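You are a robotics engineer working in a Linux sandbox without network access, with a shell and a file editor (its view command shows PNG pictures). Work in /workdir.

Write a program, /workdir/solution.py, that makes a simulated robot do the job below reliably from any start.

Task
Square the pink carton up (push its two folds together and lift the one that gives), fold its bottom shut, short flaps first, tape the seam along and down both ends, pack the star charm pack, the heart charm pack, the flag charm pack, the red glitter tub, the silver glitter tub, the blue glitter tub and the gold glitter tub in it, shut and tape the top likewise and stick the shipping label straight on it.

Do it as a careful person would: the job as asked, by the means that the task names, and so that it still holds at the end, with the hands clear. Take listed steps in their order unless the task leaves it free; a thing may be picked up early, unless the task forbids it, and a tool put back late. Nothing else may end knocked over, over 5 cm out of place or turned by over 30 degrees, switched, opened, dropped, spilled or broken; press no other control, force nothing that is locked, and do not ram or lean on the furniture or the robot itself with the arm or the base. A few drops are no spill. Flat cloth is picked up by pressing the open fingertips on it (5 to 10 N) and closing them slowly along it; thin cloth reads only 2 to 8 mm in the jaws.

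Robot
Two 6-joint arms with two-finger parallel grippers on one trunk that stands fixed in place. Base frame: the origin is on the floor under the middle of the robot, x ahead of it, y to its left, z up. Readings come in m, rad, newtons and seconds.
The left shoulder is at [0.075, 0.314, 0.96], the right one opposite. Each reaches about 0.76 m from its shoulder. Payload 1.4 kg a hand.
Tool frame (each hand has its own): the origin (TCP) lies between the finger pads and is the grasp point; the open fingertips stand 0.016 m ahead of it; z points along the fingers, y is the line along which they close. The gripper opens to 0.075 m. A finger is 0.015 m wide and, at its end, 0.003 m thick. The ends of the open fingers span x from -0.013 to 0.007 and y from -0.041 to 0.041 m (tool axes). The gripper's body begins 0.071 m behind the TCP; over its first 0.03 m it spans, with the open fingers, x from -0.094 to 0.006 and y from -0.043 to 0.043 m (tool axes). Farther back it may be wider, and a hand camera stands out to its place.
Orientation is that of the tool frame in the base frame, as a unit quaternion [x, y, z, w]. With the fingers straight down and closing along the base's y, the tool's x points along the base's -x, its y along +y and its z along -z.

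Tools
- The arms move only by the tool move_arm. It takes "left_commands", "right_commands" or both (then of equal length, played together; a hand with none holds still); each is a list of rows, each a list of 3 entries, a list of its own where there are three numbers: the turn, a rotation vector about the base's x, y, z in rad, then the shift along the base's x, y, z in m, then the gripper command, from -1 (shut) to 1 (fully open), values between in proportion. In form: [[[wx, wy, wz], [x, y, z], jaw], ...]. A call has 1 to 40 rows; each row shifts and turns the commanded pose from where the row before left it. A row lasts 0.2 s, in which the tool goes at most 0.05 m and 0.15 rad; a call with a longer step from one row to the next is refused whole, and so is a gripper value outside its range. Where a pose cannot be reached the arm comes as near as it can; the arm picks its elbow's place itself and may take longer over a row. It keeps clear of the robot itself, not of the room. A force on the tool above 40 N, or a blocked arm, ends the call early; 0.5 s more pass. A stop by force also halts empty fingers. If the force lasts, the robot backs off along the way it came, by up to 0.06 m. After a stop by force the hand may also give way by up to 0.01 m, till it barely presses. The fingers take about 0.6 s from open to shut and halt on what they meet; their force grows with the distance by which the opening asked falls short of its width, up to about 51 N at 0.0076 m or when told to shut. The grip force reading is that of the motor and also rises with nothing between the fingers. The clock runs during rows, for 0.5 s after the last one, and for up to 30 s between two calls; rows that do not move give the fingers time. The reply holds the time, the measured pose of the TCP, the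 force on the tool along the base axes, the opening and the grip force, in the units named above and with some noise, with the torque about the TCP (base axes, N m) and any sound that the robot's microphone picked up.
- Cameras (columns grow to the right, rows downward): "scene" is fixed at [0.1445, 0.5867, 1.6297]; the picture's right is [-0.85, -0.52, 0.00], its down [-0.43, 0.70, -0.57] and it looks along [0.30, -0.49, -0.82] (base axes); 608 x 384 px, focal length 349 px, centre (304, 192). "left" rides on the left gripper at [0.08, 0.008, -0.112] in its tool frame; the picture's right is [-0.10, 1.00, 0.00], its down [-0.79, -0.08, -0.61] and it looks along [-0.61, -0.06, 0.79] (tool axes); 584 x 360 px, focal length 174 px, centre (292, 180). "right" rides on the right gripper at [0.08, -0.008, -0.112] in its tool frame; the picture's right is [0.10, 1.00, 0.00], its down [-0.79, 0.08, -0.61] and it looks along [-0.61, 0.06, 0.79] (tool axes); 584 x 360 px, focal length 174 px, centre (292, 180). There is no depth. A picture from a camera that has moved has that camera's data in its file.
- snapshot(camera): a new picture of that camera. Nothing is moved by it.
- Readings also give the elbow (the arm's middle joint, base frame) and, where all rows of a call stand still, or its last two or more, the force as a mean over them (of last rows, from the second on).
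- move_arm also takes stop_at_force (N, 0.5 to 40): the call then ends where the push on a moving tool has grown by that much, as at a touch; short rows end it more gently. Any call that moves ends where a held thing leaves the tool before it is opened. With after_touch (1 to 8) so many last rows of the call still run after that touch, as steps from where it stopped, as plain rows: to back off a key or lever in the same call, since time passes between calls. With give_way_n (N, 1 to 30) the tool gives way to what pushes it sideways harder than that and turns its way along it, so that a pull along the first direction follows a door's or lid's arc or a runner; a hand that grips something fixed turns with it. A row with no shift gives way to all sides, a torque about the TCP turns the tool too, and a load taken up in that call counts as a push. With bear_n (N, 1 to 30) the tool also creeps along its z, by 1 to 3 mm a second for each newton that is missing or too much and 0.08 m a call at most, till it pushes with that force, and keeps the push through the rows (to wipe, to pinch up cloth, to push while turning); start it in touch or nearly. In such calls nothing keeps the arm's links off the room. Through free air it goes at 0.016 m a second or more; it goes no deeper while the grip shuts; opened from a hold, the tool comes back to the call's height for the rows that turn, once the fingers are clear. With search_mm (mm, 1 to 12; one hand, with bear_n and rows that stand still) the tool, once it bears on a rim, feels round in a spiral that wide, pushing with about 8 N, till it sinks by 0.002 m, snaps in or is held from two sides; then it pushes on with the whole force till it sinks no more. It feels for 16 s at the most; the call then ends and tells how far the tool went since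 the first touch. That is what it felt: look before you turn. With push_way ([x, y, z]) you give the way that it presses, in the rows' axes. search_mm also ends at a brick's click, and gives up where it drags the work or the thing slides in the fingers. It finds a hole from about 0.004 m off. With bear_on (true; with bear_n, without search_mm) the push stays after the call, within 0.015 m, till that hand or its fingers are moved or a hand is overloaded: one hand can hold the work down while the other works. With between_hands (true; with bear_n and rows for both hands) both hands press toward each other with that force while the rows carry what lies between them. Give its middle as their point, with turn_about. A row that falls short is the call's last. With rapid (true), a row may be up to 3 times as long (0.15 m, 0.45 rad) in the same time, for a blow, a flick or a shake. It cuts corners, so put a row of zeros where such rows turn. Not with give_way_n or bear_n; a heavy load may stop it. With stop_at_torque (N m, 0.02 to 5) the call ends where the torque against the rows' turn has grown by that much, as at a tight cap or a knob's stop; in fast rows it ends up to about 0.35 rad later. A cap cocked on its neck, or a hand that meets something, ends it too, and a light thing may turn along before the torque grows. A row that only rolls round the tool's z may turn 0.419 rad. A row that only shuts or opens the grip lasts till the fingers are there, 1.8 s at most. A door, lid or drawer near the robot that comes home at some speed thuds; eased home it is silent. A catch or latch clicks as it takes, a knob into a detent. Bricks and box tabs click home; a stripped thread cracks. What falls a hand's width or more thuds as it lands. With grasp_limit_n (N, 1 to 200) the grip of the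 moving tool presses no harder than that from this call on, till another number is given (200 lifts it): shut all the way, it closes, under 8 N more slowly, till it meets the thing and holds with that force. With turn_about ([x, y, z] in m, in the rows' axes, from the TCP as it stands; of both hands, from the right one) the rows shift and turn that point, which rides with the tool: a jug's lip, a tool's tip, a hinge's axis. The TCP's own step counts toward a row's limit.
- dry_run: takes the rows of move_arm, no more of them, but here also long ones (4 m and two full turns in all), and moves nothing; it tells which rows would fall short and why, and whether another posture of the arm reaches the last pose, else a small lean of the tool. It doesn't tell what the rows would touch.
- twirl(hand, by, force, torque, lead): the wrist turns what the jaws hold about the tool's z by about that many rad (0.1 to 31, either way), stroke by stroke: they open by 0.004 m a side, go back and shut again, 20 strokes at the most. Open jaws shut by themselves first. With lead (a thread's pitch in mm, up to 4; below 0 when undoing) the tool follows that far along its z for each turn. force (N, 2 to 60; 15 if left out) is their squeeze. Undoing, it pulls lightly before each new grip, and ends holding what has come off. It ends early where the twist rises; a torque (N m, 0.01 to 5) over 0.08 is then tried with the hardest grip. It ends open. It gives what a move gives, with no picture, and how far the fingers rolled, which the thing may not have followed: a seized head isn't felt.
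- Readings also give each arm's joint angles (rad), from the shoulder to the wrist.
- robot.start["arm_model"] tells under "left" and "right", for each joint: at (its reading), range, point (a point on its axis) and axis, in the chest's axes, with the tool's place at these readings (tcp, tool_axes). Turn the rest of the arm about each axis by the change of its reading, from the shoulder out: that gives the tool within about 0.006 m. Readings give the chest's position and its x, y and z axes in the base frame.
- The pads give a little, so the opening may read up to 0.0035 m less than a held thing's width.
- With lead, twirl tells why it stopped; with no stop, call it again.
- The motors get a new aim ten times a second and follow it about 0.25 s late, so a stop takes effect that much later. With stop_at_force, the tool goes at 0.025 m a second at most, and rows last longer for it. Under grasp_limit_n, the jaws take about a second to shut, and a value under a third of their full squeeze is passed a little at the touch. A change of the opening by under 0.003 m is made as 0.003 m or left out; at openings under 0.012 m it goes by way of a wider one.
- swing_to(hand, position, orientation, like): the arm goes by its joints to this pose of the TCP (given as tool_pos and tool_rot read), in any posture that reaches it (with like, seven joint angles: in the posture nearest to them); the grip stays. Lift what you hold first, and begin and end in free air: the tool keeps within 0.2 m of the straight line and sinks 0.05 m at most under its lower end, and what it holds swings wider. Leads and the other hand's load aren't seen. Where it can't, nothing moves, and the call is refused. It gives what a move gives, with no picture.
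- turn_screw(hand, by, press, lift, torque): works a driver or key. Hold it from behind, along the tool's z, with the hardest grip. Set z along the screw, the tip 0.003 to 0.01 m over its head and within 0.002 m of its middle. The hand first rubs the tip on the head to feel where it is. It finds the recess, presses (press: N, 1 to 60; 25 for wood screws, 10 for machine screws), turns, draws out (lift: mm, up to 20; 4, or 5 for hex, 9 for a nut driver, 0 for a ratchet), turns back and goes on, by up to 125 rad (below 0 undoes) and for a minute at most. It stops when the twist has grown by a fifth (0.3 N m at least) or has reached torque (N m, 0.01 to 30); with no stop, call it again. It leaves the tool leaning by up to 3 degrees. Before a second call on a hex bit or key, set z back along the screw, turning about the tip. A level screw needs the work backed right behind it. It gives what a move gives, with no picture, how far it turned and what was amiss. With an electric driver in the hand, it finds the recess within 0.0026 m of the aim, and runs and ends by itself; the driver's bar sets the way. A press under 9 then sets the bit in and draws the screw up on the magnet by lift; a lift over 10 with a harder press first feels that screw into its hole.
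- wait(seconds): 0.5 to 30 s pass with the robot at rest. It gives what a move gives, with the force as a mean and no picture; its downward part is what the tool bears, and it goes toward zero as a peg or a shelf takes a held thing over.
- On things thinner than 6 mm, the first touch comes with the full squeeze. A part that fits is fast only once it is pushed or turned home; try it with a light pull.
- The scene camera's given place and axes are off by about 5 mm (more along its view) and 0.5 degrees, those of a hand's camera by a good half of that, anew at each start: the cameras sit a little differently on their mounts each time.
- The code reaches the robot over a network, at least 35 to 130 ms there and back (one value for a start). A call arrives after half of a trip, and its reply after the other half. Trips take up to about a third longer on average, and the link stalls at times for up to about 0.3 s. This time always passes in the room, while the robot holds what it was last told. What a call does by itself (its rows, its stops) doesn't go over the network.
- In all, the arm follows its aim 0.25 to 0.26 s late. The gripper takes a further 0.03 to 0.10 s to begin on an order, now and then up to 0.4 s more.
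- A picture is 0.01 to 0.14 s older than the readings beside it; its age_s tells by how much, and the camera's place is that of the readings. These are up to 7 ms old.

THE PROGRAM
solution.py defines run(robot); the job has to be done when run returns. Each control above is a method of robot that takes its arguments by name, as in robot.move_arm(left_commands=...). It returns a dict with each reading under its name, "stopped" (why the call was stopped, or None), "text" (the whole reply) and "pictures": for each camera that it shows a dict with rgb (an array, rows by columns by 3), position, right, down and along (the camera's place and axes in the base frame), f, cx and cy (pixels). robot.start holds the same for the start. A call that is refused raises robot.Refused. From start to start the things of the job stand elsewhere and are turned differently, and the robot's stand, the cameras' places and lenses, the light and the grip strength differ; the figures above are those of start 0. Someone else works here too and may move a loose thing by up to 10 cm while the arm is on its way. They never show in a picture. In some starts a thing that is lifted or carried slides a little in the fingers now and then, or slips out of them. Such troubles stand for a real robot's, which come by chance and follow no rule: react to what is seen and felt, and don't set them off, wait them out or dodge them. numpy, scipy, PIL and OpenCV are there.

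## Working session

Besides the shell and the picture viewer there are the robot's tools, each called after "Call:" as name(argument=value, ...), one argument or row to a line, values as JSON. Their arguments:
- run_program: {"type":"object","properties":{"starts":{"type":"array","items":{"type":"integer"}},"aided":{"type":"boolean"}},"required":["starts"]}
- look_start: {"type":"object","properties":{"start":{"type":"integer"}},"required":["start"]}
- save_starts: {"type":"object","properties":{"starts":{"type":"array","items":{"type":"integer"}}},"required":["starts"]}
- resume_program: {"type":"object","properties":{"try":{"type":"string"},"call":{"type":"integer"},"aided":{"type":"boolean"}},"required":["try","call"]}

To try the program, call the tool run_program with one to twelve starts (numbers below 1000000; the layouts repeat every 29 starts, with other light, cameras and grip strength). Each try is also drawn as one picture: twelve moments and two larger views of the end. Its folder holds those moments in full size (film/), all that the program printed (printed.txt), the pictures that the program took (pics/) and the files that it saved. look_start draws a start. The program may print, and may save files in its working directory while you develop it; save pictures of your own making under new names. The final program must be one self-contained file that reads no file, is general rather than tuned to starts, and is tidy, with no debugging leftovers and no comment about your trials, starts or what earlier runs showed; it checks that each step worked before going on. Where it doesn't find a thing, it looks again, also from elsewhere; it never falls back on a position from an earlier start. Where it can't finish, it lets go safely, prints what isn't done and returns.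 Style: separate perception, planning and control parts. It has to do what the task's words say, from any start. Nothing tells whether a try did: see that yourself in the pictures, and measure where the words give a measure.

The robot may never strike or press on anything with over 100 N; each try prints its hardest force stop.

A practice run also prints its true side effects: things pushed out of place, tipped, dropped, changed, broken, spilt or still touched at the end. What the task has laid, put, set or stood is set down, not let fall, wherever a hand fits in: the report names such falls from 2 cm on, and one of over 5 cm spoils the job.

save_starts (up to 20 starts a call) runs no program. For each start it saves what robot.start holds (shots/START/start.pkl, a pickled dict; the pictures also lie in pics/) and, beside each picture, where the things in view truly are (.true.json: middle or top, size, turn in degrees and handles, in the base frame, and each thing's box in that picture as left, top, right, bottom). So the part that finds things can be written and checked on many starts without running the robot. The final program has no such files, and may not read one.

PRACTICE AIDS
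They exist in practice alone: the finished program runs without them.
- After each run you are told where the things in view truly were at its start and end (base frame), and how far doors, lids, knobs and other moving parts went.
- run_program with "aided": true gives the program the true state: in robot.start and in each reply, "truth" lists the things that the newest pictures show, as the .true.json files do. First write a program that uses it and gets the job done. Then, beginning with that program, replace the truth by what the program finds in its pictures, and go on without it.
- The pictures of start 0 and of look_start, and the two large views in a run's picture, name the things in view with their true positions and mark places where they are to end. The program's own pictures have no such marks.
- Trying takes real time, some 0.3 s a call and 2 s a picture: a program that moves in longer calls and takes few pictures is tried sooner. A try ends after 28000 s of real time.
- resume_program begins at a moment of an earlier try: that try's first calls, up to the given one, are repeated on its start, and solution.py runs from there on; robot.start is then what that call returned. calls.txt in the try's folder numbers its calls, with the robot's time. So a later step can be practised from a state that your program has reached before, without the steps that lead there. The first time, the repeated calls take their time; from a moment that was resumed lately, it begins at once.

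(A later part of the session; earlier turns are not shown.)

```bash
cd /workdir; ls runs | tail -15; for s in 5 11 18 24; do echo "=== $s"; grep -v "carton \[" runs/060_start$s/printed.txt | tail -14 | cut -c1-260; done
```

```text
059_start6
059_start7
059_start8
060_start1
060_start11
060_start12
060_start18
060_start2
060_start24
060_start28
060_start3
060_start4
060_start5
060_start6
060_start9
=== 5
## TROUBLE call 230 t=276 start the bottom's first long flap: the left hand can't reach where it has to go ['cleared:54', 'start_long_flap:156', 'go:19', 'travel:206', 'expect:18']
Trying again: the left hand can't reach where it has to go.
[278] back_off:45 l(434,-16,1113) e(4,-3,4) F(-5,2,-4) w0 r(407,-295,1131) e(2,0,1) F(-4,2,-4) w0 | C(606,-199,866) y86 t90 bbf=-16 bw=93 lbf=67 lw=87 rbf=72 rw=87
     left=2     right=-20     near=72     far=68   star charm pack [58, 59, 60] (398,81) s0.84 err(-5,-2) -1 z0.753 t0
   heart charm pack [58, 59, 60] (537,52) s0.00 err(-22,-33) 8 z0.753 t0
   heart charm pack [58, 59, 60] (571,84) s0.00 err(12,-1) 26 z0.753 t0
   red glitter tub [58, 59, 60] (478,106) s0.54 err(-9,-4) 0 z0.758 t0
   red glitter tub [58, 59, 60] (478,106) s0.54 err(-9,-4) 0 z0.758 t0

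## TROUBLE call 240 t=286 start the bottom's first long flap: the left hand can't reach where it has to go ['cleared:54', 'start_long_flap:156', 'go:19', 'travel:206', 'expect:18']
TROUBLE start the bottom's first long flap : the left hand can't reach where it has to go @ ['persist:87', 'cleared:54', 'start_long_flap:156', 'go:19']
C(606,-199,866) y86 t90 bbf=-16 bw=93 lbf=67 lw=87 rbf=72 rw=87
[288] back_off:45 l(431,-15,1113) e(2,-3,4) F(-3,3,-4) w0 r(408,-294,1134) e(2,0,2) F(-4,1,-4) w0 | 
                                                                                                                                                                                                                                                                    
=== 11
## TROUBLE call 245 t=291 withdraw: the arm was stopped: left hand out of reach, approached as far as the arm can ['let_go:67', 'back_off:45', 'move:130', 'play:153']
[291] back_off:45 l(538,-46,1072) e(0,0,0) F(-2,2,0) w45 r(346,-290,1123) e(0,0,0) F(0,1,0) w0 | 
While withdrawing: the arm was stopped: left hand out of reach, approached as far as the arm can.
      ! {'left hand out of reach, approached as far as the arm can': "row 2 (row 2: the arm can't take that pose from this posture; short by 0.011 m and 0.0 rad)"}

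## TROUBLE call 246 t=292 withdraw: the arm was stopped: left hand out of reach, approached as far as the arm can ['let_go:67', 'back_off:45', 'move:130', 'play:153']
[292] back_off:45 l(536,-39,1067) e(0,0,0) F(1,0,-2) w45 r(346,-290,1123) e(0,0,0) F(0,1,-1) w0 | 
While withdrawing: the arm was stopped: left hand out of reach, approached as far as the arm can.
      ! {'left hand out of reach, approached as far as the arm can': "row 2 (row 2: the arm can't take that pose from this posture; short by 0.012 m and 0.0 rad)"}

## TROUBLE call 247 t=293 withdraw: the arm was stopped: left hand out of reach, approached as far as the arm can ['let_go:67', 'back_off:45', 'move:130', 'play:153']
[293] back_off:45 l(535,-30,1087) e(0,0,0) F(-2,1,1) w45 r(346,-290,1123) e(0,0,0) F(0,1,-1) w0 | 
While withdrawing: the arm was stopped: left hand out of reach, approached as far as the arm can.
                                                                                                                                                                                                                                                                    
=== 18
## TROUBLE call 185 t=219 withdraw: the arm was stopped: left hand out of reach, approached as far as the arm can ['let_go:67', 'back_off:45', 'move:130', 'play:153']
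[219] back_off:45 l(542,-39,1060) e(0,0,0) F(-1,1,0) w44 r(347,-281,1136) e(0,0,0) F(-3,3,-5) w0 | 
While withdrawing: the arm was stopped: left hand out of reach, approached as far as the arm can.
      ! {'left hand out of reach, approached as far as the arm can': "row 2 (row 2: the arm can't take that pose from this posture; short by 0.011 m and 0.0 rad)"}

## TROUBLE call 186 t=220 withdraw: the arm was stopped: left hand out of reach, approached as far as the arm can ['let_go:67', 'back_off:45', 'move:130', 'play:153']
[220] back_off:45 l(539,-31,1062) e(0,0,0) F(2,-2,-2) w44 r(347,-281,1136) e(0,0,0) F(-3,1,-4) w0 | 
While withdrawing: the arm was stopped: left hand out of reach, approached as far as the arm can.
      ! {'left hand out of reach, approached as far as the arm can': "row 2 (row 2: the arm can't take that pose from this posture; short by 0.012 m and 0.0 rad)"}

## TROUBLE call 187 t=221 withdraw: the arm was stopped: left hand out of reach, approached as far as the arm can ['let_go:67', 'back_off:45', 'move:130', 'play:153']
[221] back_off:45 l(534,-22,1070) e(0,0,0) F(2,-2,0) w44 r(347,-281,1136) e(0,0,0) F(-2,1,-3) w0 | 
While withdrawing: the arm was stopped: left hand out of reach, approached as far as the arm can.
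                                                                                                                                                                                                                                                                    
=== 24
[396] back_off:45 l(599,-59,1069) e(1,0,-3) F(4,-1,-1) w45 r(408,-289,1130) e(1,1,1) F(-4,2,-4) w0 | C(606,-196,866) y85 t90 bbf=-16 bw=93 lbf=66 lw=87 rbf=76 rw=87
     left=1     right=-18     near=76     far=67   blue glitter tub [77, 78, 79] (573,124) s0.07 err(7,32) 0 z0.758 t0
   blue glitter tub [77, 78, 79] (573,124) s0.07 err(7,32) 0 z0.758 t0
   gold glitter tub [77, 78, 79] (499,-103) s0.00 err(-119,-111) 0 z0.758 t0
   gold glitter tub [77, 78, 79] (419,-183) s0.00 err(-199,-191) 0 z0.758 t0
   heart charm pack [77, 78, 79] (652,109) s0.24 err(-3,0) 2 z0.753 t0
   heart charm pack [77, 78, 79] (652,109) s0.24 err(-3,0) 2 z0.753 t0
   flag charm pack [77, 78, 79] (442,83) s0.91 err(-4,-2) 2 z0.753 t0

## TROUBLE call 331 t=407 start the bottom's first long flap: the left hand can't reach where it has to go ['cleared:54', 'start_long_flap:156', 'go:19', 'travel:206', 'expect:18']
TROUBLE start the bottom's first long flap : the left hand can't reach where it has to go @ ['persist:87', 'cleared:54', 'start_long_flap:156', 'go:19']
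C(606,-196,866) y85 t90 bbf=-16 bw=93 lbf=66 lw=87 rbf=76 rw=87
[409] back_off:45 l(433,-9,1113) e(4,-2,3) F(-4,3,-4) w45 r(410,-291,1132) e(3,-1,1) F(-4,2,-3) w0 | 
                                                                                                                                                                                                                                                                    
```

```bash
cd /workdir; for s in 4 6 12; do echo "=== $s"; grep -n "TROUBLE\|^==\|Not done\|not done" runs/060_start$s/printed.txt | cut -c1-220; tail -5 runs/060_start$s/printed.txt | cut -c1-400; done
```

```text
=== 4
4:== 1 find the things: t=82.8 call 45
6:== 2 lay the gun aside: t=83.9 call 46
44:== 3 make room: t=137.3 call 92
93:== 4 square the carton up: t=186.6 call 166
115:== 5 stand it bottom up: t=212.6 call 182
160:== 6 fold the bottom's short flaps: t=266.2 call 225
196:== 7 start the bottom's first long flap: t=305.2 call 280
219:== 8 fold the bottom's long flaps: t=326.1 call 314
[348] put:249 r(481,-660,763) e(3,-2,1) F(-7,6,0) w22 | 
[350] let_go:34 r(480,-660,763) e(1,-3,1) F(0,1,1) w60 | 
[351] let_go:35 r(473,-660,827) e(4,-3,-6) F(2,0,-2) w60 | 
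   gun [60] (534,-651,769) y-7 d(1,-4,0) err(-2,-1,0) -0.4
                                                                                                                                                                                                                                                                                                                                                                                                                
=== 6
4:== 1 find the things: t=81.8 call 45
18:== 2 lay the gun aside: t=99.9 call 60
59:== 3 make room: t=153.9 call 108
97:== 4 square the carton up: t=190.0 call 165
119:== 5 stand it bottom up: t=216.7 call 181
162:== 6 fold the bottom's short flaps: t=270.2 call 224
198:== 7 start the bottom's first long flap: t=310.4 call 279
220:== 8 fold the bottom's long flaps: t=331.8 call 313
295:== 9 tape the bottom: t=424.8 call 415
344:== 10 lay the carton on its side: t=474.1 call 478
365:== 11 stand it upright: t=500.6 call 494
386:== 12 open its top wide: t=516.0 call 510
407:## TROUBLE call 535 t=553 pack 1 of the goods: the arm was stopped: stopped in row 1 (left hand): the held thing left the tool; the commanded pose is now the measured  ['pack:53', '<genexpr>:53', 'bring:43', 'hand_ov
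444:== 13 pack 1 of the goods: t=629.3 call 590
472:== 14 pack 2 of the goods: t=677.4 call 623
500:== 15 pack 3 of the goods: t=726.1 call 656
527:== 16 pack 4 of the goods: t=778.6 call 689
554:== 17 pack 5 of the goods: t=826.6 call 722
569:== 18 pack 6 of the goods: t=853.3 call 740
576:## TROUBLE call 747 t=863 pack 7 of the goods: the arm was stopped: stopped in row 1 (left hand): the force on the tool passed its limit at 40 N (the readings are from ['pack:53', '<genexpr>:53', 'bring:41', 'shift:1
592:## TROUBLE call 775 t=895 pack 7 of the goods: the arm was stopped: stopped in row 1 (left hand): the force on the tool passed its limit at 40 N (the readings are from ['pack:53', '<genexpr>:53', 'bring:41', 'shift:1
607:## TROUBLE call 802 t=927 pack 7 of the goods: the arm was stopped: stopped in row 1 (left hand): the force on the tool passed its limit at 40 N (the readings are from ['pack:53', '<genexpr>:53', 'bring:41', 'shift:1
609:TROUBLE pack 7 of the goods : the arm was stopped: stopped in row 1 (left hand): the force on the tool passed its limit at 40 N (the readings are from after the stop); the commanded pose is now the measured one @ ['p
[927] descend:25 l(550,172,772) e(0,0,0) F(9,0,-1) w64 | 
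TROUBLE pack 7 of the goods : the arm was stopped: stopped in row 1 (left hand): the force on the tool passed its limit at 40 N (the readings are from after the stop); the commanded pose is now the measured one @ ['persist:87', 'pack:53', '<genexpr>:53', 'bring:41']
C(526,-135,792) y-80 t90 ltf=-28 lw=89 rtf=-27
[929] back_off:45 l(548,168,904) e(2,-1,4) F(-8,2,-1) w64 r(291,-419,1047) e(1,-1,-1) F(-2,2,-4) w48 | 
                                                                                                                                                                                                                                                                                                                                                                                                                
=== 12
4:== 1 find the things: t=82.1 call 45
18:== 2 lay the gun aside: t=100.7 call 60
44:== 3 make room: t=139.5 call 91
76:== 4 square the carton up: t=173.3 call 146
92:== 5 stand it bottom up: t=199.4 call 162
128:== 6 fold the bottom's short flaps: t=251.3 call 205
159:== 7 start the bottom's first long flap: t=289.1 call 260
179:== 8 fold the bottom's long flaps: t=309.7 call 294
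250:== 9 tape the bottom: t=400.3 call 396
292:== 10 lay the carton on its side: t=447.4 call 459
311:== 11 stand it upright: t=473.6 call 475
329:== 12 open its top wide: t=488.7 call 491
356:== 13 pack 1 of the goods: t=541.6 call 525
383:== 14 pack 2 of the goods: t=588.1 call 558
403:## TROUBLE call 580 t=624 pack 3 of the goods: the right hand missed the flag charm pack ['pack:54', 'stow:69', 'take:73', 'grip:29', 'expect:18']
432:## TROUBLE call 625 t=684 pack 3 of the goods: the arm was stopped: stopped in row 1 (left hand): the force on the tool passed its limit at 51 N (the readings are from ['pack:53', '<genexpr>:53', 'bring:41', 'shift:1
458:## TROUBLE call 655 t=721 pack 3 of the goods: the arm was stopped: stopped in row 1 (left hand): the force on the tool passed its limit at 47 N (the readings are from ['pack:53', '<genexpr>:53', 'bring:41', 'shift:1
460:TROUBLE pack 3 of the goods : the arm was stopped: stopped in row 1 (left hand): the force on the tool passed its limit at 47 N (the readings are from after the stop); the commanded pose is now the measured one @ ['p
[729] descend:25 l(539,135,763) e(1,-1,0) F(-6,2,3) w39 | 
[730] let_go:34 l(540,136,764) e(2,0,2) F(-1,1,0) w64 | 
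[731] let_go:35 l(534,139,829) e(3,-1,-4) F(2,-1,-2) w64 | 
   red glitter tub [121] (540,137) s0.91 err(-5,1) 0 z0.758 t0
                                                                                                                                                                                                                                                                                                                                                                                                                
```

```bash
cd /workdir; wc runs/060_start*/printed.txt; ls runs/060_start4 | head -40; tail -c 1500 runs/060_start4/printed.txt | cat -A | cut -c1-300 | tail -20; tail -3 runs/060_start4/calls.txt | cut -c1-300
```

```text
   818   9816  78468 runs/060_start1/printed.txt
   201   2371  19535 runs/060_start11/printed.txt
   469   5634  45700 runs/060_start12/printed.txt
   135   1650  14542 runs/060_start18/printed.txt
   733   8820  71165 runs/060_start2/printed.txt
   267   2733  22716 runs/060_start24/printed.txt
   777   9218  74261 runs/060_start28/printed.txt
   625   7759  64544 runs/060_start3/printed.txt
   291   3001  27334 runs/060_start4/printed.txt
   181   1924  17010 runs/060_start5/printed.txt
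   612   7132  56054 runs/060_start6/printed.txt
   729   8732  70549 runs/060_start9/printed.txt
  5838  68790 561878 total
calls.txt
ck_01_82.80.pkl
ck_02_83.90.pkl
ck_03_137.30.pkl
ck_04_186.60.pkl
ck_05_212.60.pkl
ck_06_266.20.pkl
ck_07_305.20.pkl
ck_08_326.10.pkl
film
film.png
fit000.pkl
fit027.pkl
fit030.pkl
fit033.pkl
fit036.pkl
fit038.pkl
fit041.pkl
fit044.pkl
fit047.pkl
fit050.pkl
fit053.pkl
fit056.pkl
pics
printed.txt
solution.py
v021.pkl
v022.pkl
v023.pkl
v024.pkl
v025.pkl
v026.pkl
v027.pkl
v028.pkl
v029.pkl
v030.pkl
v031.pkl
v032.pkl
v033.pkl
v034.pkl
                                                                                                                                                                                                                                                                                                            
339 350.9 s move_arm
340 351.0 s snapshot
341 354.5 s move_arm
```

```bash
cd /workdir; cat dev.py; cat prog/z_job.py
```

```text
"""development harness: logging, checkpoints, resume"""
import sys,os,glob,pickle,time,traceback,json
sys.path.insert(0,'/workdir/prog')
from z_job import *
import z_job,h_eyes,d_finders
np.set_printoptions(precision=3,suppress=True,linewidth=220)
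I=lambda v,k=1:'('+','.join(str(int(round(x*k))) for x in v)+')'
def startno(): return int(os.getcwd().split('start')[-1].split('_')[0])
class Proxy:
    def __init__(s,robot): s.r=robot; s.start=robot.start; s.Refused=robot.Refused; s.n=0; s.truth={}; s.fresh={}; s.note(robot.start); s.after=None
    def note(s,reply):
        for t in reply.get('truth') or []: s.truth[t['name']]=t; s.fresh[t['name']]=t
    def __getattr__(s,name):
        def call(**k):
            s.n+=1; reply=getattr(s.r,name)(**k)
            if name=='snapshot': s.note(reply)
            else:
                s.fresh={}
                ex={k:v for k,v in reply.items() if v and ('reach' in k or not k.startswith(('left','right','chest','time','text','truth','pictures','stops so far')))}
                if ex: print('      !',str(ex)[:170])
            return reply
        return call
def told(T):
    o=[]
    for k,t in T.items():
        if k=='pink carton': o.append(f"C{I(t['centre'],1e3)} y{t['yaw']:.0f} t{t['tilt']}")
        elif k=='shipping label' and not(t['tilt']==0 and t['centre'][2]==0.815): o.append(f"L{I(t['centre'],1e3)} y{t['yaw']:.0f} t{t['tilt']}")
        elif 'carton' in k and abs(t.get('now',0))>2.5: o.append(''.join(w[0] for w in k.split()[2:])+f"={t['now']:.0f}")
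    return ' '.join(sorted(o))
def carton_error(c,T):
    f=T.get('pink carton')
    if not f: return ''
    ws=[w.mean(0) for w in c.parts()[:2]]; e=min((w-f['centre'] for w in ws),key=np.linalg.norm)
    return f"err{I(e,1e3)} {wrap(c.yaw-f['yaw'],180):.1f}"
def show(c): return f"{I(c.place,1e3)} y{c.yaw:.0f} l{c.lean:.0f} f{I(c.flaps)}"
class Dev:
    def __init__(s,robot,verbose=(),peek=(),limit=1e9):
        s.limit=limit
        s.robot=Proxy(robot); s.verbose,s.peek=verbose,peek; s.step=''; s.done=[]; s.k=0; s.saved=[]
        state=None
        if robot.start['time']>0.5:
            for f in sorted(glob.glob(f'/workdir/runs/*_start{startno()}*/ck_*.pkl')):
                t=float(f.split('_')[-1][:-4])
                if abs(t-robot.start['time'])<0.4:
                    c=pickle.load(open(f,'rb'))
                    if all(gap(c['read'][h],read_pose(robot.start,h))[0]<0.002 for h in HANDS): state=c
            if not state: raise SystemExit('no checkpoint')
            s.robot.start=dict(robot.start,pictures=state['pictures']); s.robot.n=state['n']; s.done=state['done']; s.robot.truth=state['truth']
        s.pictures={h:{k:v for k,v in p.items() if k!='rgb'} for h,p in s.robot.start['pictures'].items()}
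        s.job=job=Job(s.robot)
        if state:
            job.rig.hands=state['hands']; job.eyes.optics=state['optics']; job.eyes.scene=state['scene']
            for name,d in state['own'].items(): (job if name=='job' else getattr(job,name)).__dict__.update(d)
        s.hook()
    def log(s,tag):
        rig=s.job.rig; t=f"[{rig.now['time']:.0f}] {tag}"
        for h in s.moved:
            t+=f" {h[0]}{I(rig.pose(h)[:3,3],1e3)} e{I(rig.lag(h),1e3)} F{I(rig.now[h+'_contact_force'])} w{rig.opening(h)*1e3:.0f}"
        g=s.robot.fresh.get('blue tape gun'); H=s.job.gunner.held
        if g and H is not None:
            G=rig.pose('right')@inv(H); t+=f" G{I(G[:3,3]-g['centre'],1e3)} R{I(apply(inv(s.job.eyes.scene.carton.frame())@G,Gun.ROLLER),1e3)}"
            import gt; Gt=gt.true_gun(g,G)[0]; t+=f" dG{I(gt.delta(G,Gt)[1])} Rt{I(apply(inv(s.job.eyes.scene.carton.frame())@Gt,Gun.ROLLER),1e3)}"
        print(t,'|',told(s.robot.fresh),flush=True)
    def hook(s):
        rig,eyes=s.job.rig,s.job.eyes; move,view=rig.move,eyes.view
        def init(e,why):
            Exception.__init__(e,why); print(f'\n## TROUBLE call {s.robot.n} t={rig.now["time"]:.0f} {s.step}:',why[:120],[f'{f.name}:{f.lineno}' for f in traceback.extract_stack() if '/prog/' in f.filename][1:6],flush=True)
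        Trouble.__init__=init
        def match(names): return any(n in s.step for n in names)
        def moved(legs,**k):
            fr=sys._getframe(1); name=fr.f_code.co_name
            if name=='track': fr=fr.f_back
            while fr.f_code.co_name in ('<lambda>','go_on','press','glide','roll'): fr=fr.f_back
            tag=f'{fr.f_code.co_name}:{fr.f_lineno}'; s.moved=list(legs)
            try: move(legs,**k)
            finally:
                if name!='travel' and match(s.peek):
                    for c in ('scene','left','right')[:3 if 'label on' in s.step else 1]: s.robot.snapshot(camera=c)
                if name!='travel' and match(s.verbose): s.log(tag)
        rig.move=moved
        def viewed(camera,*a):
            v=view(camera,*a); s.k+=1
            if s.step!='find the things' or os.path.exists('/workdir/KEEP_SURVEY'):
                w=copy.copy(v); w.rgb=np.uint8(v.rgb.clip(0,255)); w.clear=np.uint8(v.clear); w.truth=dict(s.robot.fresh); w.step=s.step; w.index=s.k; v.index=s.k
                pickle.dump(w,open(f'v{s.k:03d}.pkl','wb'))
            return v
        eyes.view=viewed
        ids=lambda V:[getattr(v,'index',0) for v in V]
        def fc(views,guess,*a):
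            c,fit=d_finders.fit_carton(views,guess,*a); pickle.dump((guess,a,c),open(f'fit{ids(views)[0]:03d}.pkl','wb'))
            print(f"   carton {ids(views)} {show(c)} a{fit.agreement:.2f} n{fit.count} {carton_error(c,s.robot.fresh)} | {told(s.robot.fresh)}"); return c,fit
        def ft(views,kind,*a,**k):
            th,sc=d_finders.find_thing(views,kind,*a,**k); t=s.robot.fresh.get(kind.name)
            print(f"   {kind.name} {ids(views)[:3]} {I(th.place,1e3)} s{sc:.2f}",t and f"err{I(th.place-t['centre'][:2],1e3)} {wrap(th.yaw-t['yaw'],90) if kind.symmetry else 0:.0f} z{t['centre'][2]} t{t.get('tilt')}"); return th,sc
        def fg(view,guess):
            G=d_finders.gun_near(view,guess); t=s.robot.fresh.get('blue tape gun')
            print(f"   gun {ids([view])}",G is not None and f"{I(G[:3,3],1e3)} y{bearing(G[:,0]):.0f} d{I((inv(guess)@G)[:3,3],1e3)}",t and G is not None and f"err{I(G[:3,3]-t['centre'],1e3)} {wrap(bearing(G[:,0])-t['yaw']):.1f}"); return G
        def fh(view,guess):
            import gt
            G=d_finders.gun_in_hand(view,guess); t=s.robot.fresh.get('blue tape gun')
            print(f"   in hand {ids([view])}",G is not None and f"d{I((inv(guess)@G)[:3,3],1e3)}{I(np.degrees(rotvec((inv(guess)@G)[:3,:3])))}",t and G is not None and f"roller err{I(G[:3,:3].T@(apply(G,Gun.ROLLER)-apply(gt.true_gun(t,G)[0],Gun.ROLLER)),1e3)}"); return G
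        def fa(views,c,side,e):
            a=d_finders.flap_angle(views,c,side,e); print(f'     {side}={a:.0f}',end=''); return a
        for m in list(sys.modules.values()):
            if getattr(m,'__file__',None) and '/prog/' in m.__file__ and os.path.basename(m.__file__)>='h':
                m.fit_carton,m.find_thing,m.gun_near,m.gun_in_hand,m.flap_angle=fc,ft,fg,fh,fa
    def checkpoint(s):
        job=s.job; job.rig.now=s.robot.wait(seconds=0.5); t=job.rig.now['time']
        plain=lambda o:{k:v for k,v in o.__dict__.items() if not isinstance(v,(Rig,Eyes,Worker)) and not callable(v) and k!='troubles'}
        own={k:plain(v) for k,v in job.__dict__.items() if isinstance(v,Worker)}; own['job']=plain(job)
        pickle.dump(dict(n=s.robot.n,done=s.done,hands=job.rig.hands,optics=job.eyes.optics,scene=job.eyes.scene,own=own,pictures=s.pictures,truth=s.robot.truth,
                         read={h:read_pose(job.rig.now,h) for h in HANDS}),open(f'ck_{len(s.done):02d}_{t:.2f}.pkl','wb'))
        print(f'\n== {len(s.done)} {s.step}: t={t:.1f} call {s.robot.n}',flush=True)
    def run(s,last=None,steps=None):
        try:
            for words,step in steps or s.job.steps():
                if words in s.done: continue
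                s.step=words
                if s.job.rig.now['time']>s.limit: print('## OUT OF TIME'); break
                s.job.persist(step) if hasattr(s.job,'persist') else step()
                s.done.append(words); s.checkpoint()
                if last and last in words: break
        except Trouble as e: print('TROUBLE',s.step,':',e,'@',[f'{f.name}:{f.lineno}' for f in traceback.extract_tb(e.__traceback__)][1:5]); s.robot.snapshot(camera='scene'); print(told(s.robot.fresh))
        except Exception: traceback.print_exc(file=sys.stdout)
        if not last and not steps:
            s.step='withdraw'
            try: s.job.withdraw(len(s.done)<len(s.job.steps()))
            except Exception: traceback.print_exc(file=sys.stdout)
        print(' '*2600+'.')
from n_label import *

# ---------------------------------------------------------------------------------------------------------------------
# The job
# ---------------------------------------------------------------------------------------------------------------------


class Job:
    ATTEMPTS = 3

    def __init__(self, robot):
        optics = Optics(robot.start["pictures"], {hand: read_pose(robot.start, hand) for hand in HANDS})
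        self.rig = Rig(robot, optics.biases)
        self.eyes = Eyes(self.rig, optics)
        self.porter, self.gunner, self.folder, self.turner, self.labeller = (
            skill(self.rig, self.eyes) for skill in (Porter, Gunner, Folder, Turner, Labeller))
        self.taper = Taper(self.rig, self.eyes, self.gunner, self.folder, self.turner)
        self.packer = Packer(self.rig, self.eyes, self.porter)
        self.troubles = Trouble, robot.Refused

    def steps(self):
        return [("find the things", self.eyes.survey),
                ("lay the gun aside", self.gun_aside),
                ("make room", self.make_room),
                ("square the carton up", self.with_room(self.folder.square)),
                ("stand it bottom up", self.with_room(self.folder.stand)),
                ("fold the bottom's short flaps", self.folder.fold_short_flaps),
                ("start the bottom's first long flap", self.with_room(self.folder.start_long_flap)),
                ("fold the bottom's long flaps", self.folder.fold_long_flaps),
                ("tape the bottom", self.taper.tape),
                ("lay the carton on its side", self.with_room(self.turner.lay_down)),
                ("stand it upright", self.with_room(self.folder.stand)),
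                ("open its top wide", self.packer.flare),
                *((f"pack {count} of the goods", partial(self.packer.pack, count)) for count in range(1, len(GOODS) + 1)),
                ("fold the top's short flaps", self.folder.fold_short_flaps),
                ("start the top's first long flap", self.folder.start_long_flap),
                ("fold the top's long flaps", self.folder.fold_long_flaps),
                ("tape the top", self.taper.tape),
                ("put the gun back", self.gunner.put_back),
                ("stick the label on", self.labeller.stick),
                ("smooth the label down", self.labeller.smooth)]

    def keep_out(self):
        scene = self.eyes.scene
        if scene.carton.lean < 80:
            return scene.working_room()
        flat = squaring_place(scene)
        return scene.working_room() + Folds(flat).room() + ([flat.solid()] if apart(flat, scene.carton) else [])

    def with_room(self, step):
        """A step that moves the carton about, done once any goods that have got into its way are cleared off."""
        def cleared():
            self.porter.clear(self.keep_out())
            step()

        return cleared

    def gun_aside(self):
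        self.gunner.make_room(self.keep_out())

    def make_room(self):
        self.porter.make_room(self.keep_out())

    def let_go(self):
        """Draws the hands back from their work and puts down what they hold; returns the hands that are free."""
        porter, gunner = self.porter, self.gunner
        porter.back_off(porter.take_stock() + gunner.take_stock() + self.labeller.take_stock())
        if porter.burden:
            porter.set_down(*porter.burden)
        if gunner.held is not None:
            gunner.put(gunner.berth)
        return [hand for hand in HANDS if hand not in self.labeller.take_stock()]

    def recover(self):
        """After a step has gone wrong, frees the hands and sees how things stand."""
        hands = self.let_go()
        if self.eyes.scene is not None:
            self.eyes.carton_anew(hands)
            if self.eyes.scene.gun is None:
                self.eyes.gun()

    def persist(self, step):
        for attempt in range(1, self.ATTEMPTS + 1):
            try:
                if attempt > 1:
                    self.recover()
                return step()
            except self.troubles as trouble:
                if attempt == self.ATTEMPTS:
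                    raise
                print(f"Trying again: {trouble}.")

    def withdraw(self, unfinished):
        for _ in range(self.ATTEMPTS):
            try:
                if unfinished:
                    self.let_go()
                return self.rig.travel(REST, UNSURVEYED if self.eyes.scene is None else self.eyes.scene.solids())
            except self.troubles as trouble:
                print(f"While withdrawing: {trouble}.")

    def run(self):
        steps = self.steps()
        while steps:
            try:
                self.persist(steps[0][1])
            except self.troubles as trouble:
                print(f"Giving up: {trouble}. Not done: {'; '.join(words for words, _ in steps)}.")
                break
            steps.pop(0)
        self.withdraw(unfinished=bool(steps))


def run(robot):
    Job(robot).run()
```

```bash
cd /workdir; sed -n 219,291p runs/060_start4/printed.txt | grep -v "^ *$" | cut -c1-230 | tail -45; echo; sed -n 440,469p runs/060_start12/printed.txt | cut -c1-330
```

```text
  File "/workdir/prog/i_carry.py", line 256, in carry_to
    self.put(G)
    ~~~~~~~~^^^
  File "/workdir/prog/i_carry.py", line 246, in put
    self.rig.move({"right": T}, speed=0.03, hold=1)
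    ~~~~~~~~~~~~~^^^^^^^^^^^^^^^^^^^^^^^^^^^^^^^^^^
  File "/workdir/dev.py", line 79, in moved
    if name!='travel' and match(s.verbose): s.log(tag)
                                            ~~~~~^^^^^
  File "/workdir/dev.py", line 62, in log
    import gt; Gt=gt.true_gun(g,G)[0]; t+=f" dG{I(gt.delta(G,Gt)[1])} Rt{I(apply(inv(s.job.eyes.scene.carton.frame())@Gt,Gun.ROLLER),1e3)}"
                  ~~~~~~~~~~~^^^^^
  File "/workdir/gt.py", line 9, in true_gun
    r=least_squares(res,np.zeros(3)); return frame(t['centre'],G0[:3,:3]@Rotation.from_rotvec(r.x).as_matrix()),r.fun
    return func(*args, **kwargs)
    result = trf(vector_fun.fun, vector_fun.jac, x0, f0, J0, lb, ub, ftol, xtol,
                 gtol, max_nfev, x_scale, loss_function, tr_solver,
                 tr_options.copy(), verbose, callback=callback_wrapped)
    return trf_no_bounds(
        fun, jac, x0, f0, J0, ftol, xtol, gtol, max_nfev, x_scale,
        loss_function, tr_solver, tr_options, verbose, callback=callback)
    U, s, V = svd(J_h, full_matrices=False)
              ~~~^^^^^^^^^^^^^^^^^^^^^^^^^^
    return f(*arrays, *other_args, **kwargs)
    a1 = _asarray_validated(a, check_finite=check_finite)
    a = toarray(a)
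    raise ValueError(
        "array must not contain infs or NaNs")
ValueError: array must not contain infs or NaNs
[343] back_off:45 l(380,-20,1130) e(1,-2,4) F(-1,1,0) w0 r(420,-686,851) e(-2,-2,-8) F(2,-1,-7) w22 | 
[346] put:244 r(474,-655,771) e(-4,2,-3) F(1,-2,-2) w22 | 
[347] put:246 r(480,-659,763) e(2,-1,1) F(1,-1,-2) w22 | 
[348] put:249 r(481,-660,763) e(3,-2,1) F(-7,6,0) w22 | 
[350] let_go:34 r(480,-660,763) e(1,-3,1) F(0,1,1) w60 | 
[351] let_go:35 r(473,-660,827) e(4,-3,-6) F(2,0,-2) w60 | 
   gun [60] (534,-651,769) y-7 d(1,-4,0) err(-2,-1,0) -0.4
                                                                                                                                                                                                                                      

[695] let_go:35 l(531,138,830) e(1,-2,-2) F(0,0,-2) w64 | 
   red glitter tub [113] (540,135) s0.91 err(-4,2) 0 z0.758 t0
   carton [114, 115, 116] (460,-154) y-80 l-0 f(3,-15,-30,-27) a0.84 n260 err(0,0,1) 0.5 | C(536,-140,792) y-80 t90 bbf=90 btf=-16 bw=90 rbf=90 rtf=-28 rw=90
   carton [114, 115, 116] (460,-154) y-80 l0 f(3,-15,-30,-27) a0.83 n256 err(0,0,1) 0.5 | C(536,-140,792) y-80 t90 bbf=90 btf=-16 bw=90 rbf=90 rtf=-28 rw=90
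   carton [117, 118, 119] (459,-154) y-80 l-0 f(3,-11,-30,-26) a0.77 n231 err(-2,0,1) 0.2 | C(536,-140,792) y-80 t90 bbf=90 btf=-16 bw=90 lbf=90 ltf=-28 lw=90 rbf=90 rtf=-28 rw=90
     left=2     right=-17     near=-29     far=-29   flag charm pack [117, 118, 119] (679,-171) s0.68 err(264,-289) 4 z0.753 t0
   blue glitter tub [117, 118, 119] (362,-38) s0.00 err(-119,-118) 0 z0.758 t0
   blue glitter tub [117, 118, 119] (282,-118) s0.00 err(-199,-198) 0 z0.758 t0
   red glitter tub [120] (538,136) s0.91 err(-6,3) 0 z0.758 t0
[710] descend:23 l(531,138,786) e(-4,1,-1) F(0,0,1) w64 | 
[711] descend:24 l(538,137,767) e(0,1,0) F(-6,2,1) w64 | 
[712] descend:25 l(540,137,764) e(2,1,1) F(-2,0,2) w64 | 
[714] grip:28 l(541,137,763) e(3,1,0) F(-6,1,2) w39 | 
[715] take:76 l(542,138,810) e(9,-1,-2) F(0,-1,-2) w39 | 
[719] descend:23 l(370,83,787) e(-4,1,0) F(0,0,1) w39 | 
[720] descend:24 l(372,84,774) e(-4,4,7) F(-11,3,34) w39 | 
      ! {'stopped': 'stopped in row 1 (left hand): the force on the tool passed its limit at 47 N (the readings are from after the stop); the commanded pose is now the measured o

## TROUBLE call 655 t=721 pack 3 of the goods: the arm was stopped: stopped in row 1 (left hand): the force on the tool passed its limit at 47 N (the readings are from ['pack:53', '<genexpr>:53', 'bring:41', 'shift:139', 'set_down:92']
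[721] descend:25 l(374,82,779) e(0,0,0) F(-7,2,15) w39 | 
TROUBLE pack 3 of the goods : the arm was stopped: stopped in row 1 (left hand): the force on the tool passed its limit at 47 N (the readings are from after the stop); the commanded pose is now the measured one @ ['persist:87', 'pack:53', '<genexpr>:53', 'bring:41']
C(536,-140,792) y-80 t90 bbf=90 bw=90 lbf=90 ltf=-28 lw=90 rtf=-28
[724] back_off:45 l(366,87,951) e(0,0,-9) F(0,0,-2) w39 r(291,-420,1049) e(0,-2,0) F(-3,2,-2) w44 | 
[727] descend:23 l(532,140,788) e(-3,2,1) F(-5,1,2) w39 | 
[728] descend:24 l(537,136,768) e(-1,0,1) F(-3,1,1) w39 | 
[729] descend:25 l(539,135,763) e(1,-1,0) F(-6,2,3) w39 | 
[730] let_go:34 l(540,136,764) e(2,0,2) F(-1,1,0) w64 | 
[731] let_go:35 l(534,139,829) e(3,-1,-4) F(2,-1,-2) w64 | 
   red glitter tub [121] (540,137) s0.91 err(-5,1) 0 z0.758 t0
                                                                                                                                                                                                                                                                                                                                          
```

```bash
cd /workdir; cat prog/j_folds.py
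```

```text
from i_carry import *

# ---------------------------------------------------------------------------------------------------------------------
# Control: squaring the carton up, standing it and folding its flaps
# ---------------------------------------------------------------------------------------------------------------------


class Folder(Worker):
    """Works on the open carton. Short flaps are folded while it stands ACROSS the table, long ones at a SLANT."""

    def slide(self, goal):
        """Draws the flat carton over the table under the fingertips of both hands."""
        rig, carton = self.rig, self.scene.carton
        self.go({hand: sliding(carton, hand, 0.06) for hand in HANDS}, SHUT)
        rig.track({hand: sliding(carton, hand, 0.012) for hand in HANDS}, speed=0.1)
        rig.move({hand: (sliding(carton, hand), -5 * Z) for hand in HANDS}, speed=0.04)
        self.scene.becoming = (goal,)
        for share in (0.3, 0.65, 1.0):
            rig.track({hand: (sliding(partway(carton, goal, share), hand), -5 * Z) for hand in HANDS}, speed=0.06)
        rig.relax()
        rig.move({hand: sliding(goal, hand, 0.05) for hand in HANDS}, speed=0.1)
        self.eyes.carton(goal, lean=0)

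    def squeeze(self, folds, left):
        """Pushes the flat carton's right fold till the left one is felt to meet the planted left fingers; returns their pose."""
        rig, across = self.rig, folds.across
        right = shifted(rig.aim("right"), (rig.lag("right")[2] + 0.003) * Z + 0.022 * across)
        rig.move({"left": (left, -8 * Z), "right": [shifted(right, 0.002 * Z - 0.02 * across), right]}, speed=0.05)
        for _ in range(4):
            rig.move({"left": (left, -8 * (across + Z)), "right": (right, 8 * across)}, speed=0.05, hold=1)
            ahead = rig.lag("right") @ across
            if ahead < 0.004:
                break
            right = shifted(right, (ahead + 0.003) * across)
        left = rig.pose("left")
        folds.feel(rig.pose("right"))
        expect(abs(folds.hinge[0] + LONG / 2) < 0.036, "the fingers missed the carton's folds")
        rig.move({"left": (left, -20 * across - 10 * Z), "right": folds.lifting(2)}, speed=0.05)
        return left

    def square(self):
        if abs(self.scene.carton.lean) < 20:
            return
        if self.scene.carton.lean > 80 and apart(goal := squaring_place(self.scene), self.scene.carton):
            self.slide(goal)
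        rig, carton = self.rig, self.scene.carton
        self.scene.becoming = tuple(replace(carton, lean=lean) for lean in (6.0, 35.0, 62.0))
        folds = Folds(carton)
        left, right = folds.left(), folds.right()
        angles = [angle for angle in (7, 12, 20, 30, 45, 60, 75, 90, 100) if angle > 90 - carton.lean]
        flat = carton.lean > 80
        ready = shifted(right, HOVER) if flat else folds.lifting(90 - carton.lean, 0.05)[0]
        rig.move({"left": SHUT, "right": jaw_for(Folds.CRADLE)})
        self.go({"left": shifted(left, HOVER), "right": ready})
        self.eyes.check_unmoved(*HANDS)
        down = {"left": left, "right": right} if flat else {"left": left}
        rig.track({hand: shifted(T, 0.022 * Z) for hand, T in down.items()}, speed=0.12)
        rig.move({hand: shifted(T, 0.01 * Z) for hand, T in down.items()}, speed=0.04)
        expect(rig.touch_down(down, 0.024), "the fingers don't meet the table")
        left, inward = rig.pose("left"), -folds.across
        if flat:
            left = self.squeeze(folds, left)
        for first in range(0, len(angles), 2):
            lifts = [folds.lifting(angle) for angle in angles[first:first + 2]]
            rig.move({"left": [(left, -(push @ inward) * inward - 8 * Z) for _, push in lifts], "right": lifts}, speed=0.1)
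        rig.move({"right": folds.lifting(108)})
        rig.relax("left")
        rig.move({"left": [shifted(left, 0.012 * (Z - inward)), shifted(left, 0.08 * (Z - inward))]})
        rig.move({"right": [folds.lifting(angle) for angle in (120, 129, 135)]}, speed=0.1)
        rig.move({"right": [folds.lifting(120), folds.lifting(100)[0], shifted(folds.lifting(85)[0], 0.035 * (Z + inward))]}, speed=0.15)
        expect(abs(self.eyes.carton(replace(carton, lean=6.0), lean=15).lean) < 20, "the carton did not stay square")

    def stand(self):
        """Stands the lying carton up by a flap of the end that faces the robot."""
        rig, lying = self.rig, self.scene.carton
        if lying.standing:
            return
        before, around, bent = upper_flap_grip(lying)
        self.go({"left": REST["left"], "right": before}, OPEN)
        self.eyes.check_unmoved("right")
        rig.track({"right": around}, speed=0.1)
        rig.move({"right": [(blend(around, bent, 0.5), 0.0), (bent, SHUT)]}, speed=0.04)
        self.grip("right", SHUT, 0.0005, 0.008, "the carton's flap")
        rig.relax("right")
        goal = Carton(self.scene.bench(), PACKING if lying.floored else ACROSS, lying.lean, floored=lying.floored).folded(right=-20)
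        self.scene.becoming = goal, replace(goal, place=lying.place), replace(lying, place=goal.place)
        raised, over, down = shifted(bent, 0.1 * Z), standing_grip(goal, 17, 0.03, 0.055), standing_grip(goal, 15, 0, 0.005)
        rig.move({"right": raised}, speed=0.12)
        rig.track({"right": [frame((raised[:3, 3] + over[:3, 3]) / 2 + [-0.03, 0, 0.04], pointing(0, 30, -10)), over]})
        rig.move({"right": down}, speed=0.04, hold=1)
        self.let_go("right", 0.0, backed(down, 0.04))
        self.eyes.carton(goal, lean=12, loose=SIDES)

    def ramp_down(self, side):
        """Starts a short flap off, bearing on it so steeply that the open carton neither slides nor folds flat."""
        rig, carton = self.rig, self.scene.carton
        start = max(0.0, carton.angle(side))
        ready = shifted(ramping(carton, side, start), 0.012 * Z + 0.004 * hinge_axes(carton, side)[0])
        self.go({"right": shifted(ready, 0.015 * Z)}, SHUT)
        rig.track({"right": ready})
        for angle in (12, 24, 35, 44, 52):
            rig.move({"right": (ramping(carton, side, max(angle, start)), -4 * Z)})
            rig.correct("right", gain=0.5)
        rig.relax("right")
        rig.move({"right": [ramping(carton, side, 35, 0.002), shifted(ramping(carton, side, 20, 0.006), 0.03 * Z)]}, speed=0.12)
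        self.eyes.carton(carton.folded(**{side: 28.0}), loose=(side,))

    def fold_short_flaps(self):
        """Bends both short flaps far inward at once, so that they stay nearly shut."""
        rig, carton = self.rig, self.scene.carton
        if not carton.floored and min(carton.angle("near"), carton.angle("far")) < 18:
            for side in ("far", "near"):
                self.go({"left": REST["left"]})
                self.ramp_down(side)
            carton = self.scene.carton
        starts = dict(zip(HANDS, (carton.angle("near"), carton.angle("far"))))
        self.scene.becoming = (carton.folded(near=65, far=65),)
        self.go({hand: overbending(carton, hand, starts[hand], 0.035) for hand in HANDS}, SHUT)
        rig.track({hand: overbending(carton, hand, starts[hand], 0.012) for hand in HANDS})
        for angle in (-15, 0, 15, 30, 45, 60, 75, 90, 105, 120, 132, 140)[:-1 if carton.floored else None]:
            if angle > min(starts.values()):
                rig.track({hand: overbending(carton, hand, max(angle, starts[hand] + 5)) for hand in HANDS})
        rig.relax()
        rig.move({hand: [overbending(carton, hand, *at) for at in ((115, 0.002), (80, 0.006), (50, 0.02), (20, 0.03))] for hand in HANDS},
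                 speed=0.12)
        carton = self.eyes.carton(carton.folded(near=66, far=66), loose=SIDES)
        expect(min(carton.angle("near"), carton.angle("far")) > 52, "a short flap sprang back")

    def tuck(self, grip):
        """Bends the gripped left flap in over the short ones while the right hand holds these down."""
        rig, carton = self.rig, self.scene.carton
        start = carton.angle("near")
        rig.track({"right": between_flaps(carton, start, 0.01)}, speed=0.12)
        for angle in (75, 88, 100, 100):
            rig.track({"right": (between_flaps(carton, max(angle, start)), -0.22 * max(angle - start, 0) * Z)}, speed=0.05)
        expect(rig.lag("right")[2] < 0.008, "the short flaps don't go down")
        for angle in (15, 30, 45):
            rig.track({"left": (grip.pose(carton, max(angle, carton.angle("left"))), -0.05 * angle * Z)})
        rig.relax("right")
        rig.move({"right": [between_flaps(carton, 100, 0.03), between_flaps(carton, 100, 0.14)]}, speed=0.15)
        self.go({"right": vantage("right", carton, self.scene.solids())})
        for angle in (58, 70):
            rig.track({"left": (grip.pose(carton, angle), -0.08 * angle * Z)})
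        rig.relax("left")
        rig.move({"left": grip.pose(carton, 38)})

    def start_long_flap(self):
        """Gets the left flap in over the short ones, which it then holds by itself, and draws the carton to its slant by it."""
        rig, carton = self.rig, self.scene.carton
        goal = replace(carton, place=self.scene.bench() - [0, 0.012], yaw=SLANT - 3).folded(left=32, near=86, far=86)
        start, grip = carton.angle("left"), FlapGrip(carton)
        tucked = carton.loose() == HANDS and start > 22
        if tucked and abs(carton.yaw - goal.yaw) < 9:
            return
        right = vantage("right", carton, self.scene.solids()) if tucked else between_flaps(carton, 100, 0.14)
        self.go({"left": grip.pose(carton, start, 0.06)}, 0.2)
        self.go({"right": right}, OPEN)
        self.eyes.check_unmoved(*HANDS)
        rig.track({"left": grip.pose(carton, start)}, speed=0.1)
        rig.move({"left": grip.pose(carton, start)})
        self.grip("left", SHUT, 0.0005, 0.008, "the long flap")
        self.scene.becoming = replace(carton, flaps=goal.flaps), goal
        if not tucked:
            self.tuck(grip)
        for share in (0, 0.3, 0.65, 1, 1):
            rig.track({"left": shifted(grip.pose(partway(carton, goal, share), 38), 0.003 * Z)}, speed=0.07, turn=0.4)
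        self.let_go("left", -0.3, grip.pose(goal, 38, 0.06))
        carton = self.eyes.carton(goal, loose=HANDS)
        expect(carton.angle("left") > 22, "the long flap did not go in over the short ones")
        expect(abs(carton.yaw - goal.yaw) < 9, "the carton did not turn")

    def fold_long_flaps(self):
        """Presses both long flaps shut at once, from opposite sides; they then stay half shut."""
        rig, carton = self.rig, self.scene.carton
        starts = {side: carton.angle(side) - 3 for side in HANDS}
        self.scene.becoming = (carton.folded(left=42, right=42),)
        self.go({side: shifted(pressing(carton, side, starts[side], 0.035), 0.02 * Z) for side in HANDS}, SHUT)
        rig.track({side: pressing(carton, side, starts[side], 0.012) for side in HANDS})
        for angles in ((38, -3), (48, 6), (60, 9), (74, 9), (86, 9), (93, 9)):
            rig.track({side: (pressing(carton, side, max(angle, starts[side])), flap_push(carton, side, angle, starts[side]))
                       for side, angle in zip(HANDS, angles)})
        for angle in (24, 40, 56, 70, 82, 93):
            push = flap_push(carton, "right", angle, starts["right"])
            rig.move({"left": (pressing(carton, "left", 93), -10 * Z - 0.6 * push * [1, 1, 0]),
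                      "right": (pressing(carton, "right", max(angle, starts["right"])), push)})
            rig.correct("right")
        rig.relax()
        rig.move({side: [pressing(carton, side, *at) for at in ((70, 0.003), (48, 0.012), (35, 0.035))] for side in HANDS}, speed=0.1)
        carton = self.eyes.carton(carton.folded(left=42, right=42, near=88, far=88), loose=HANDS)
        expect(min(carton.angle("left"), carton.angle("right")) > 34, "a long flap sprang back")

    def hold_shut(self):
        """Shuts both long flaps with the left fingers, which stay on them."""
        rig, carton = self.rig, self.scene.carton
        start = min(carton.angle("left"), carton.angle("right"), 80)
        self.go({"left": astride(carton, start, 0.04)[0]}, OPEN)
        rig.track({"left": astride(carton, start, 0.008)[0]}, speed=0.1)
        for angle in (55, 68, 80, 91):
            pose, opening = astride(carton, angle)
            rig.track({"left": (pose, jaw_for(opening), -11 * ramp(angle, start, 90) * Z)}, speed=0.05)
        self.scene.carton, self.scene.becoming = carton.folded(left=90, right=90, near=90, far=90), (carton,)
```

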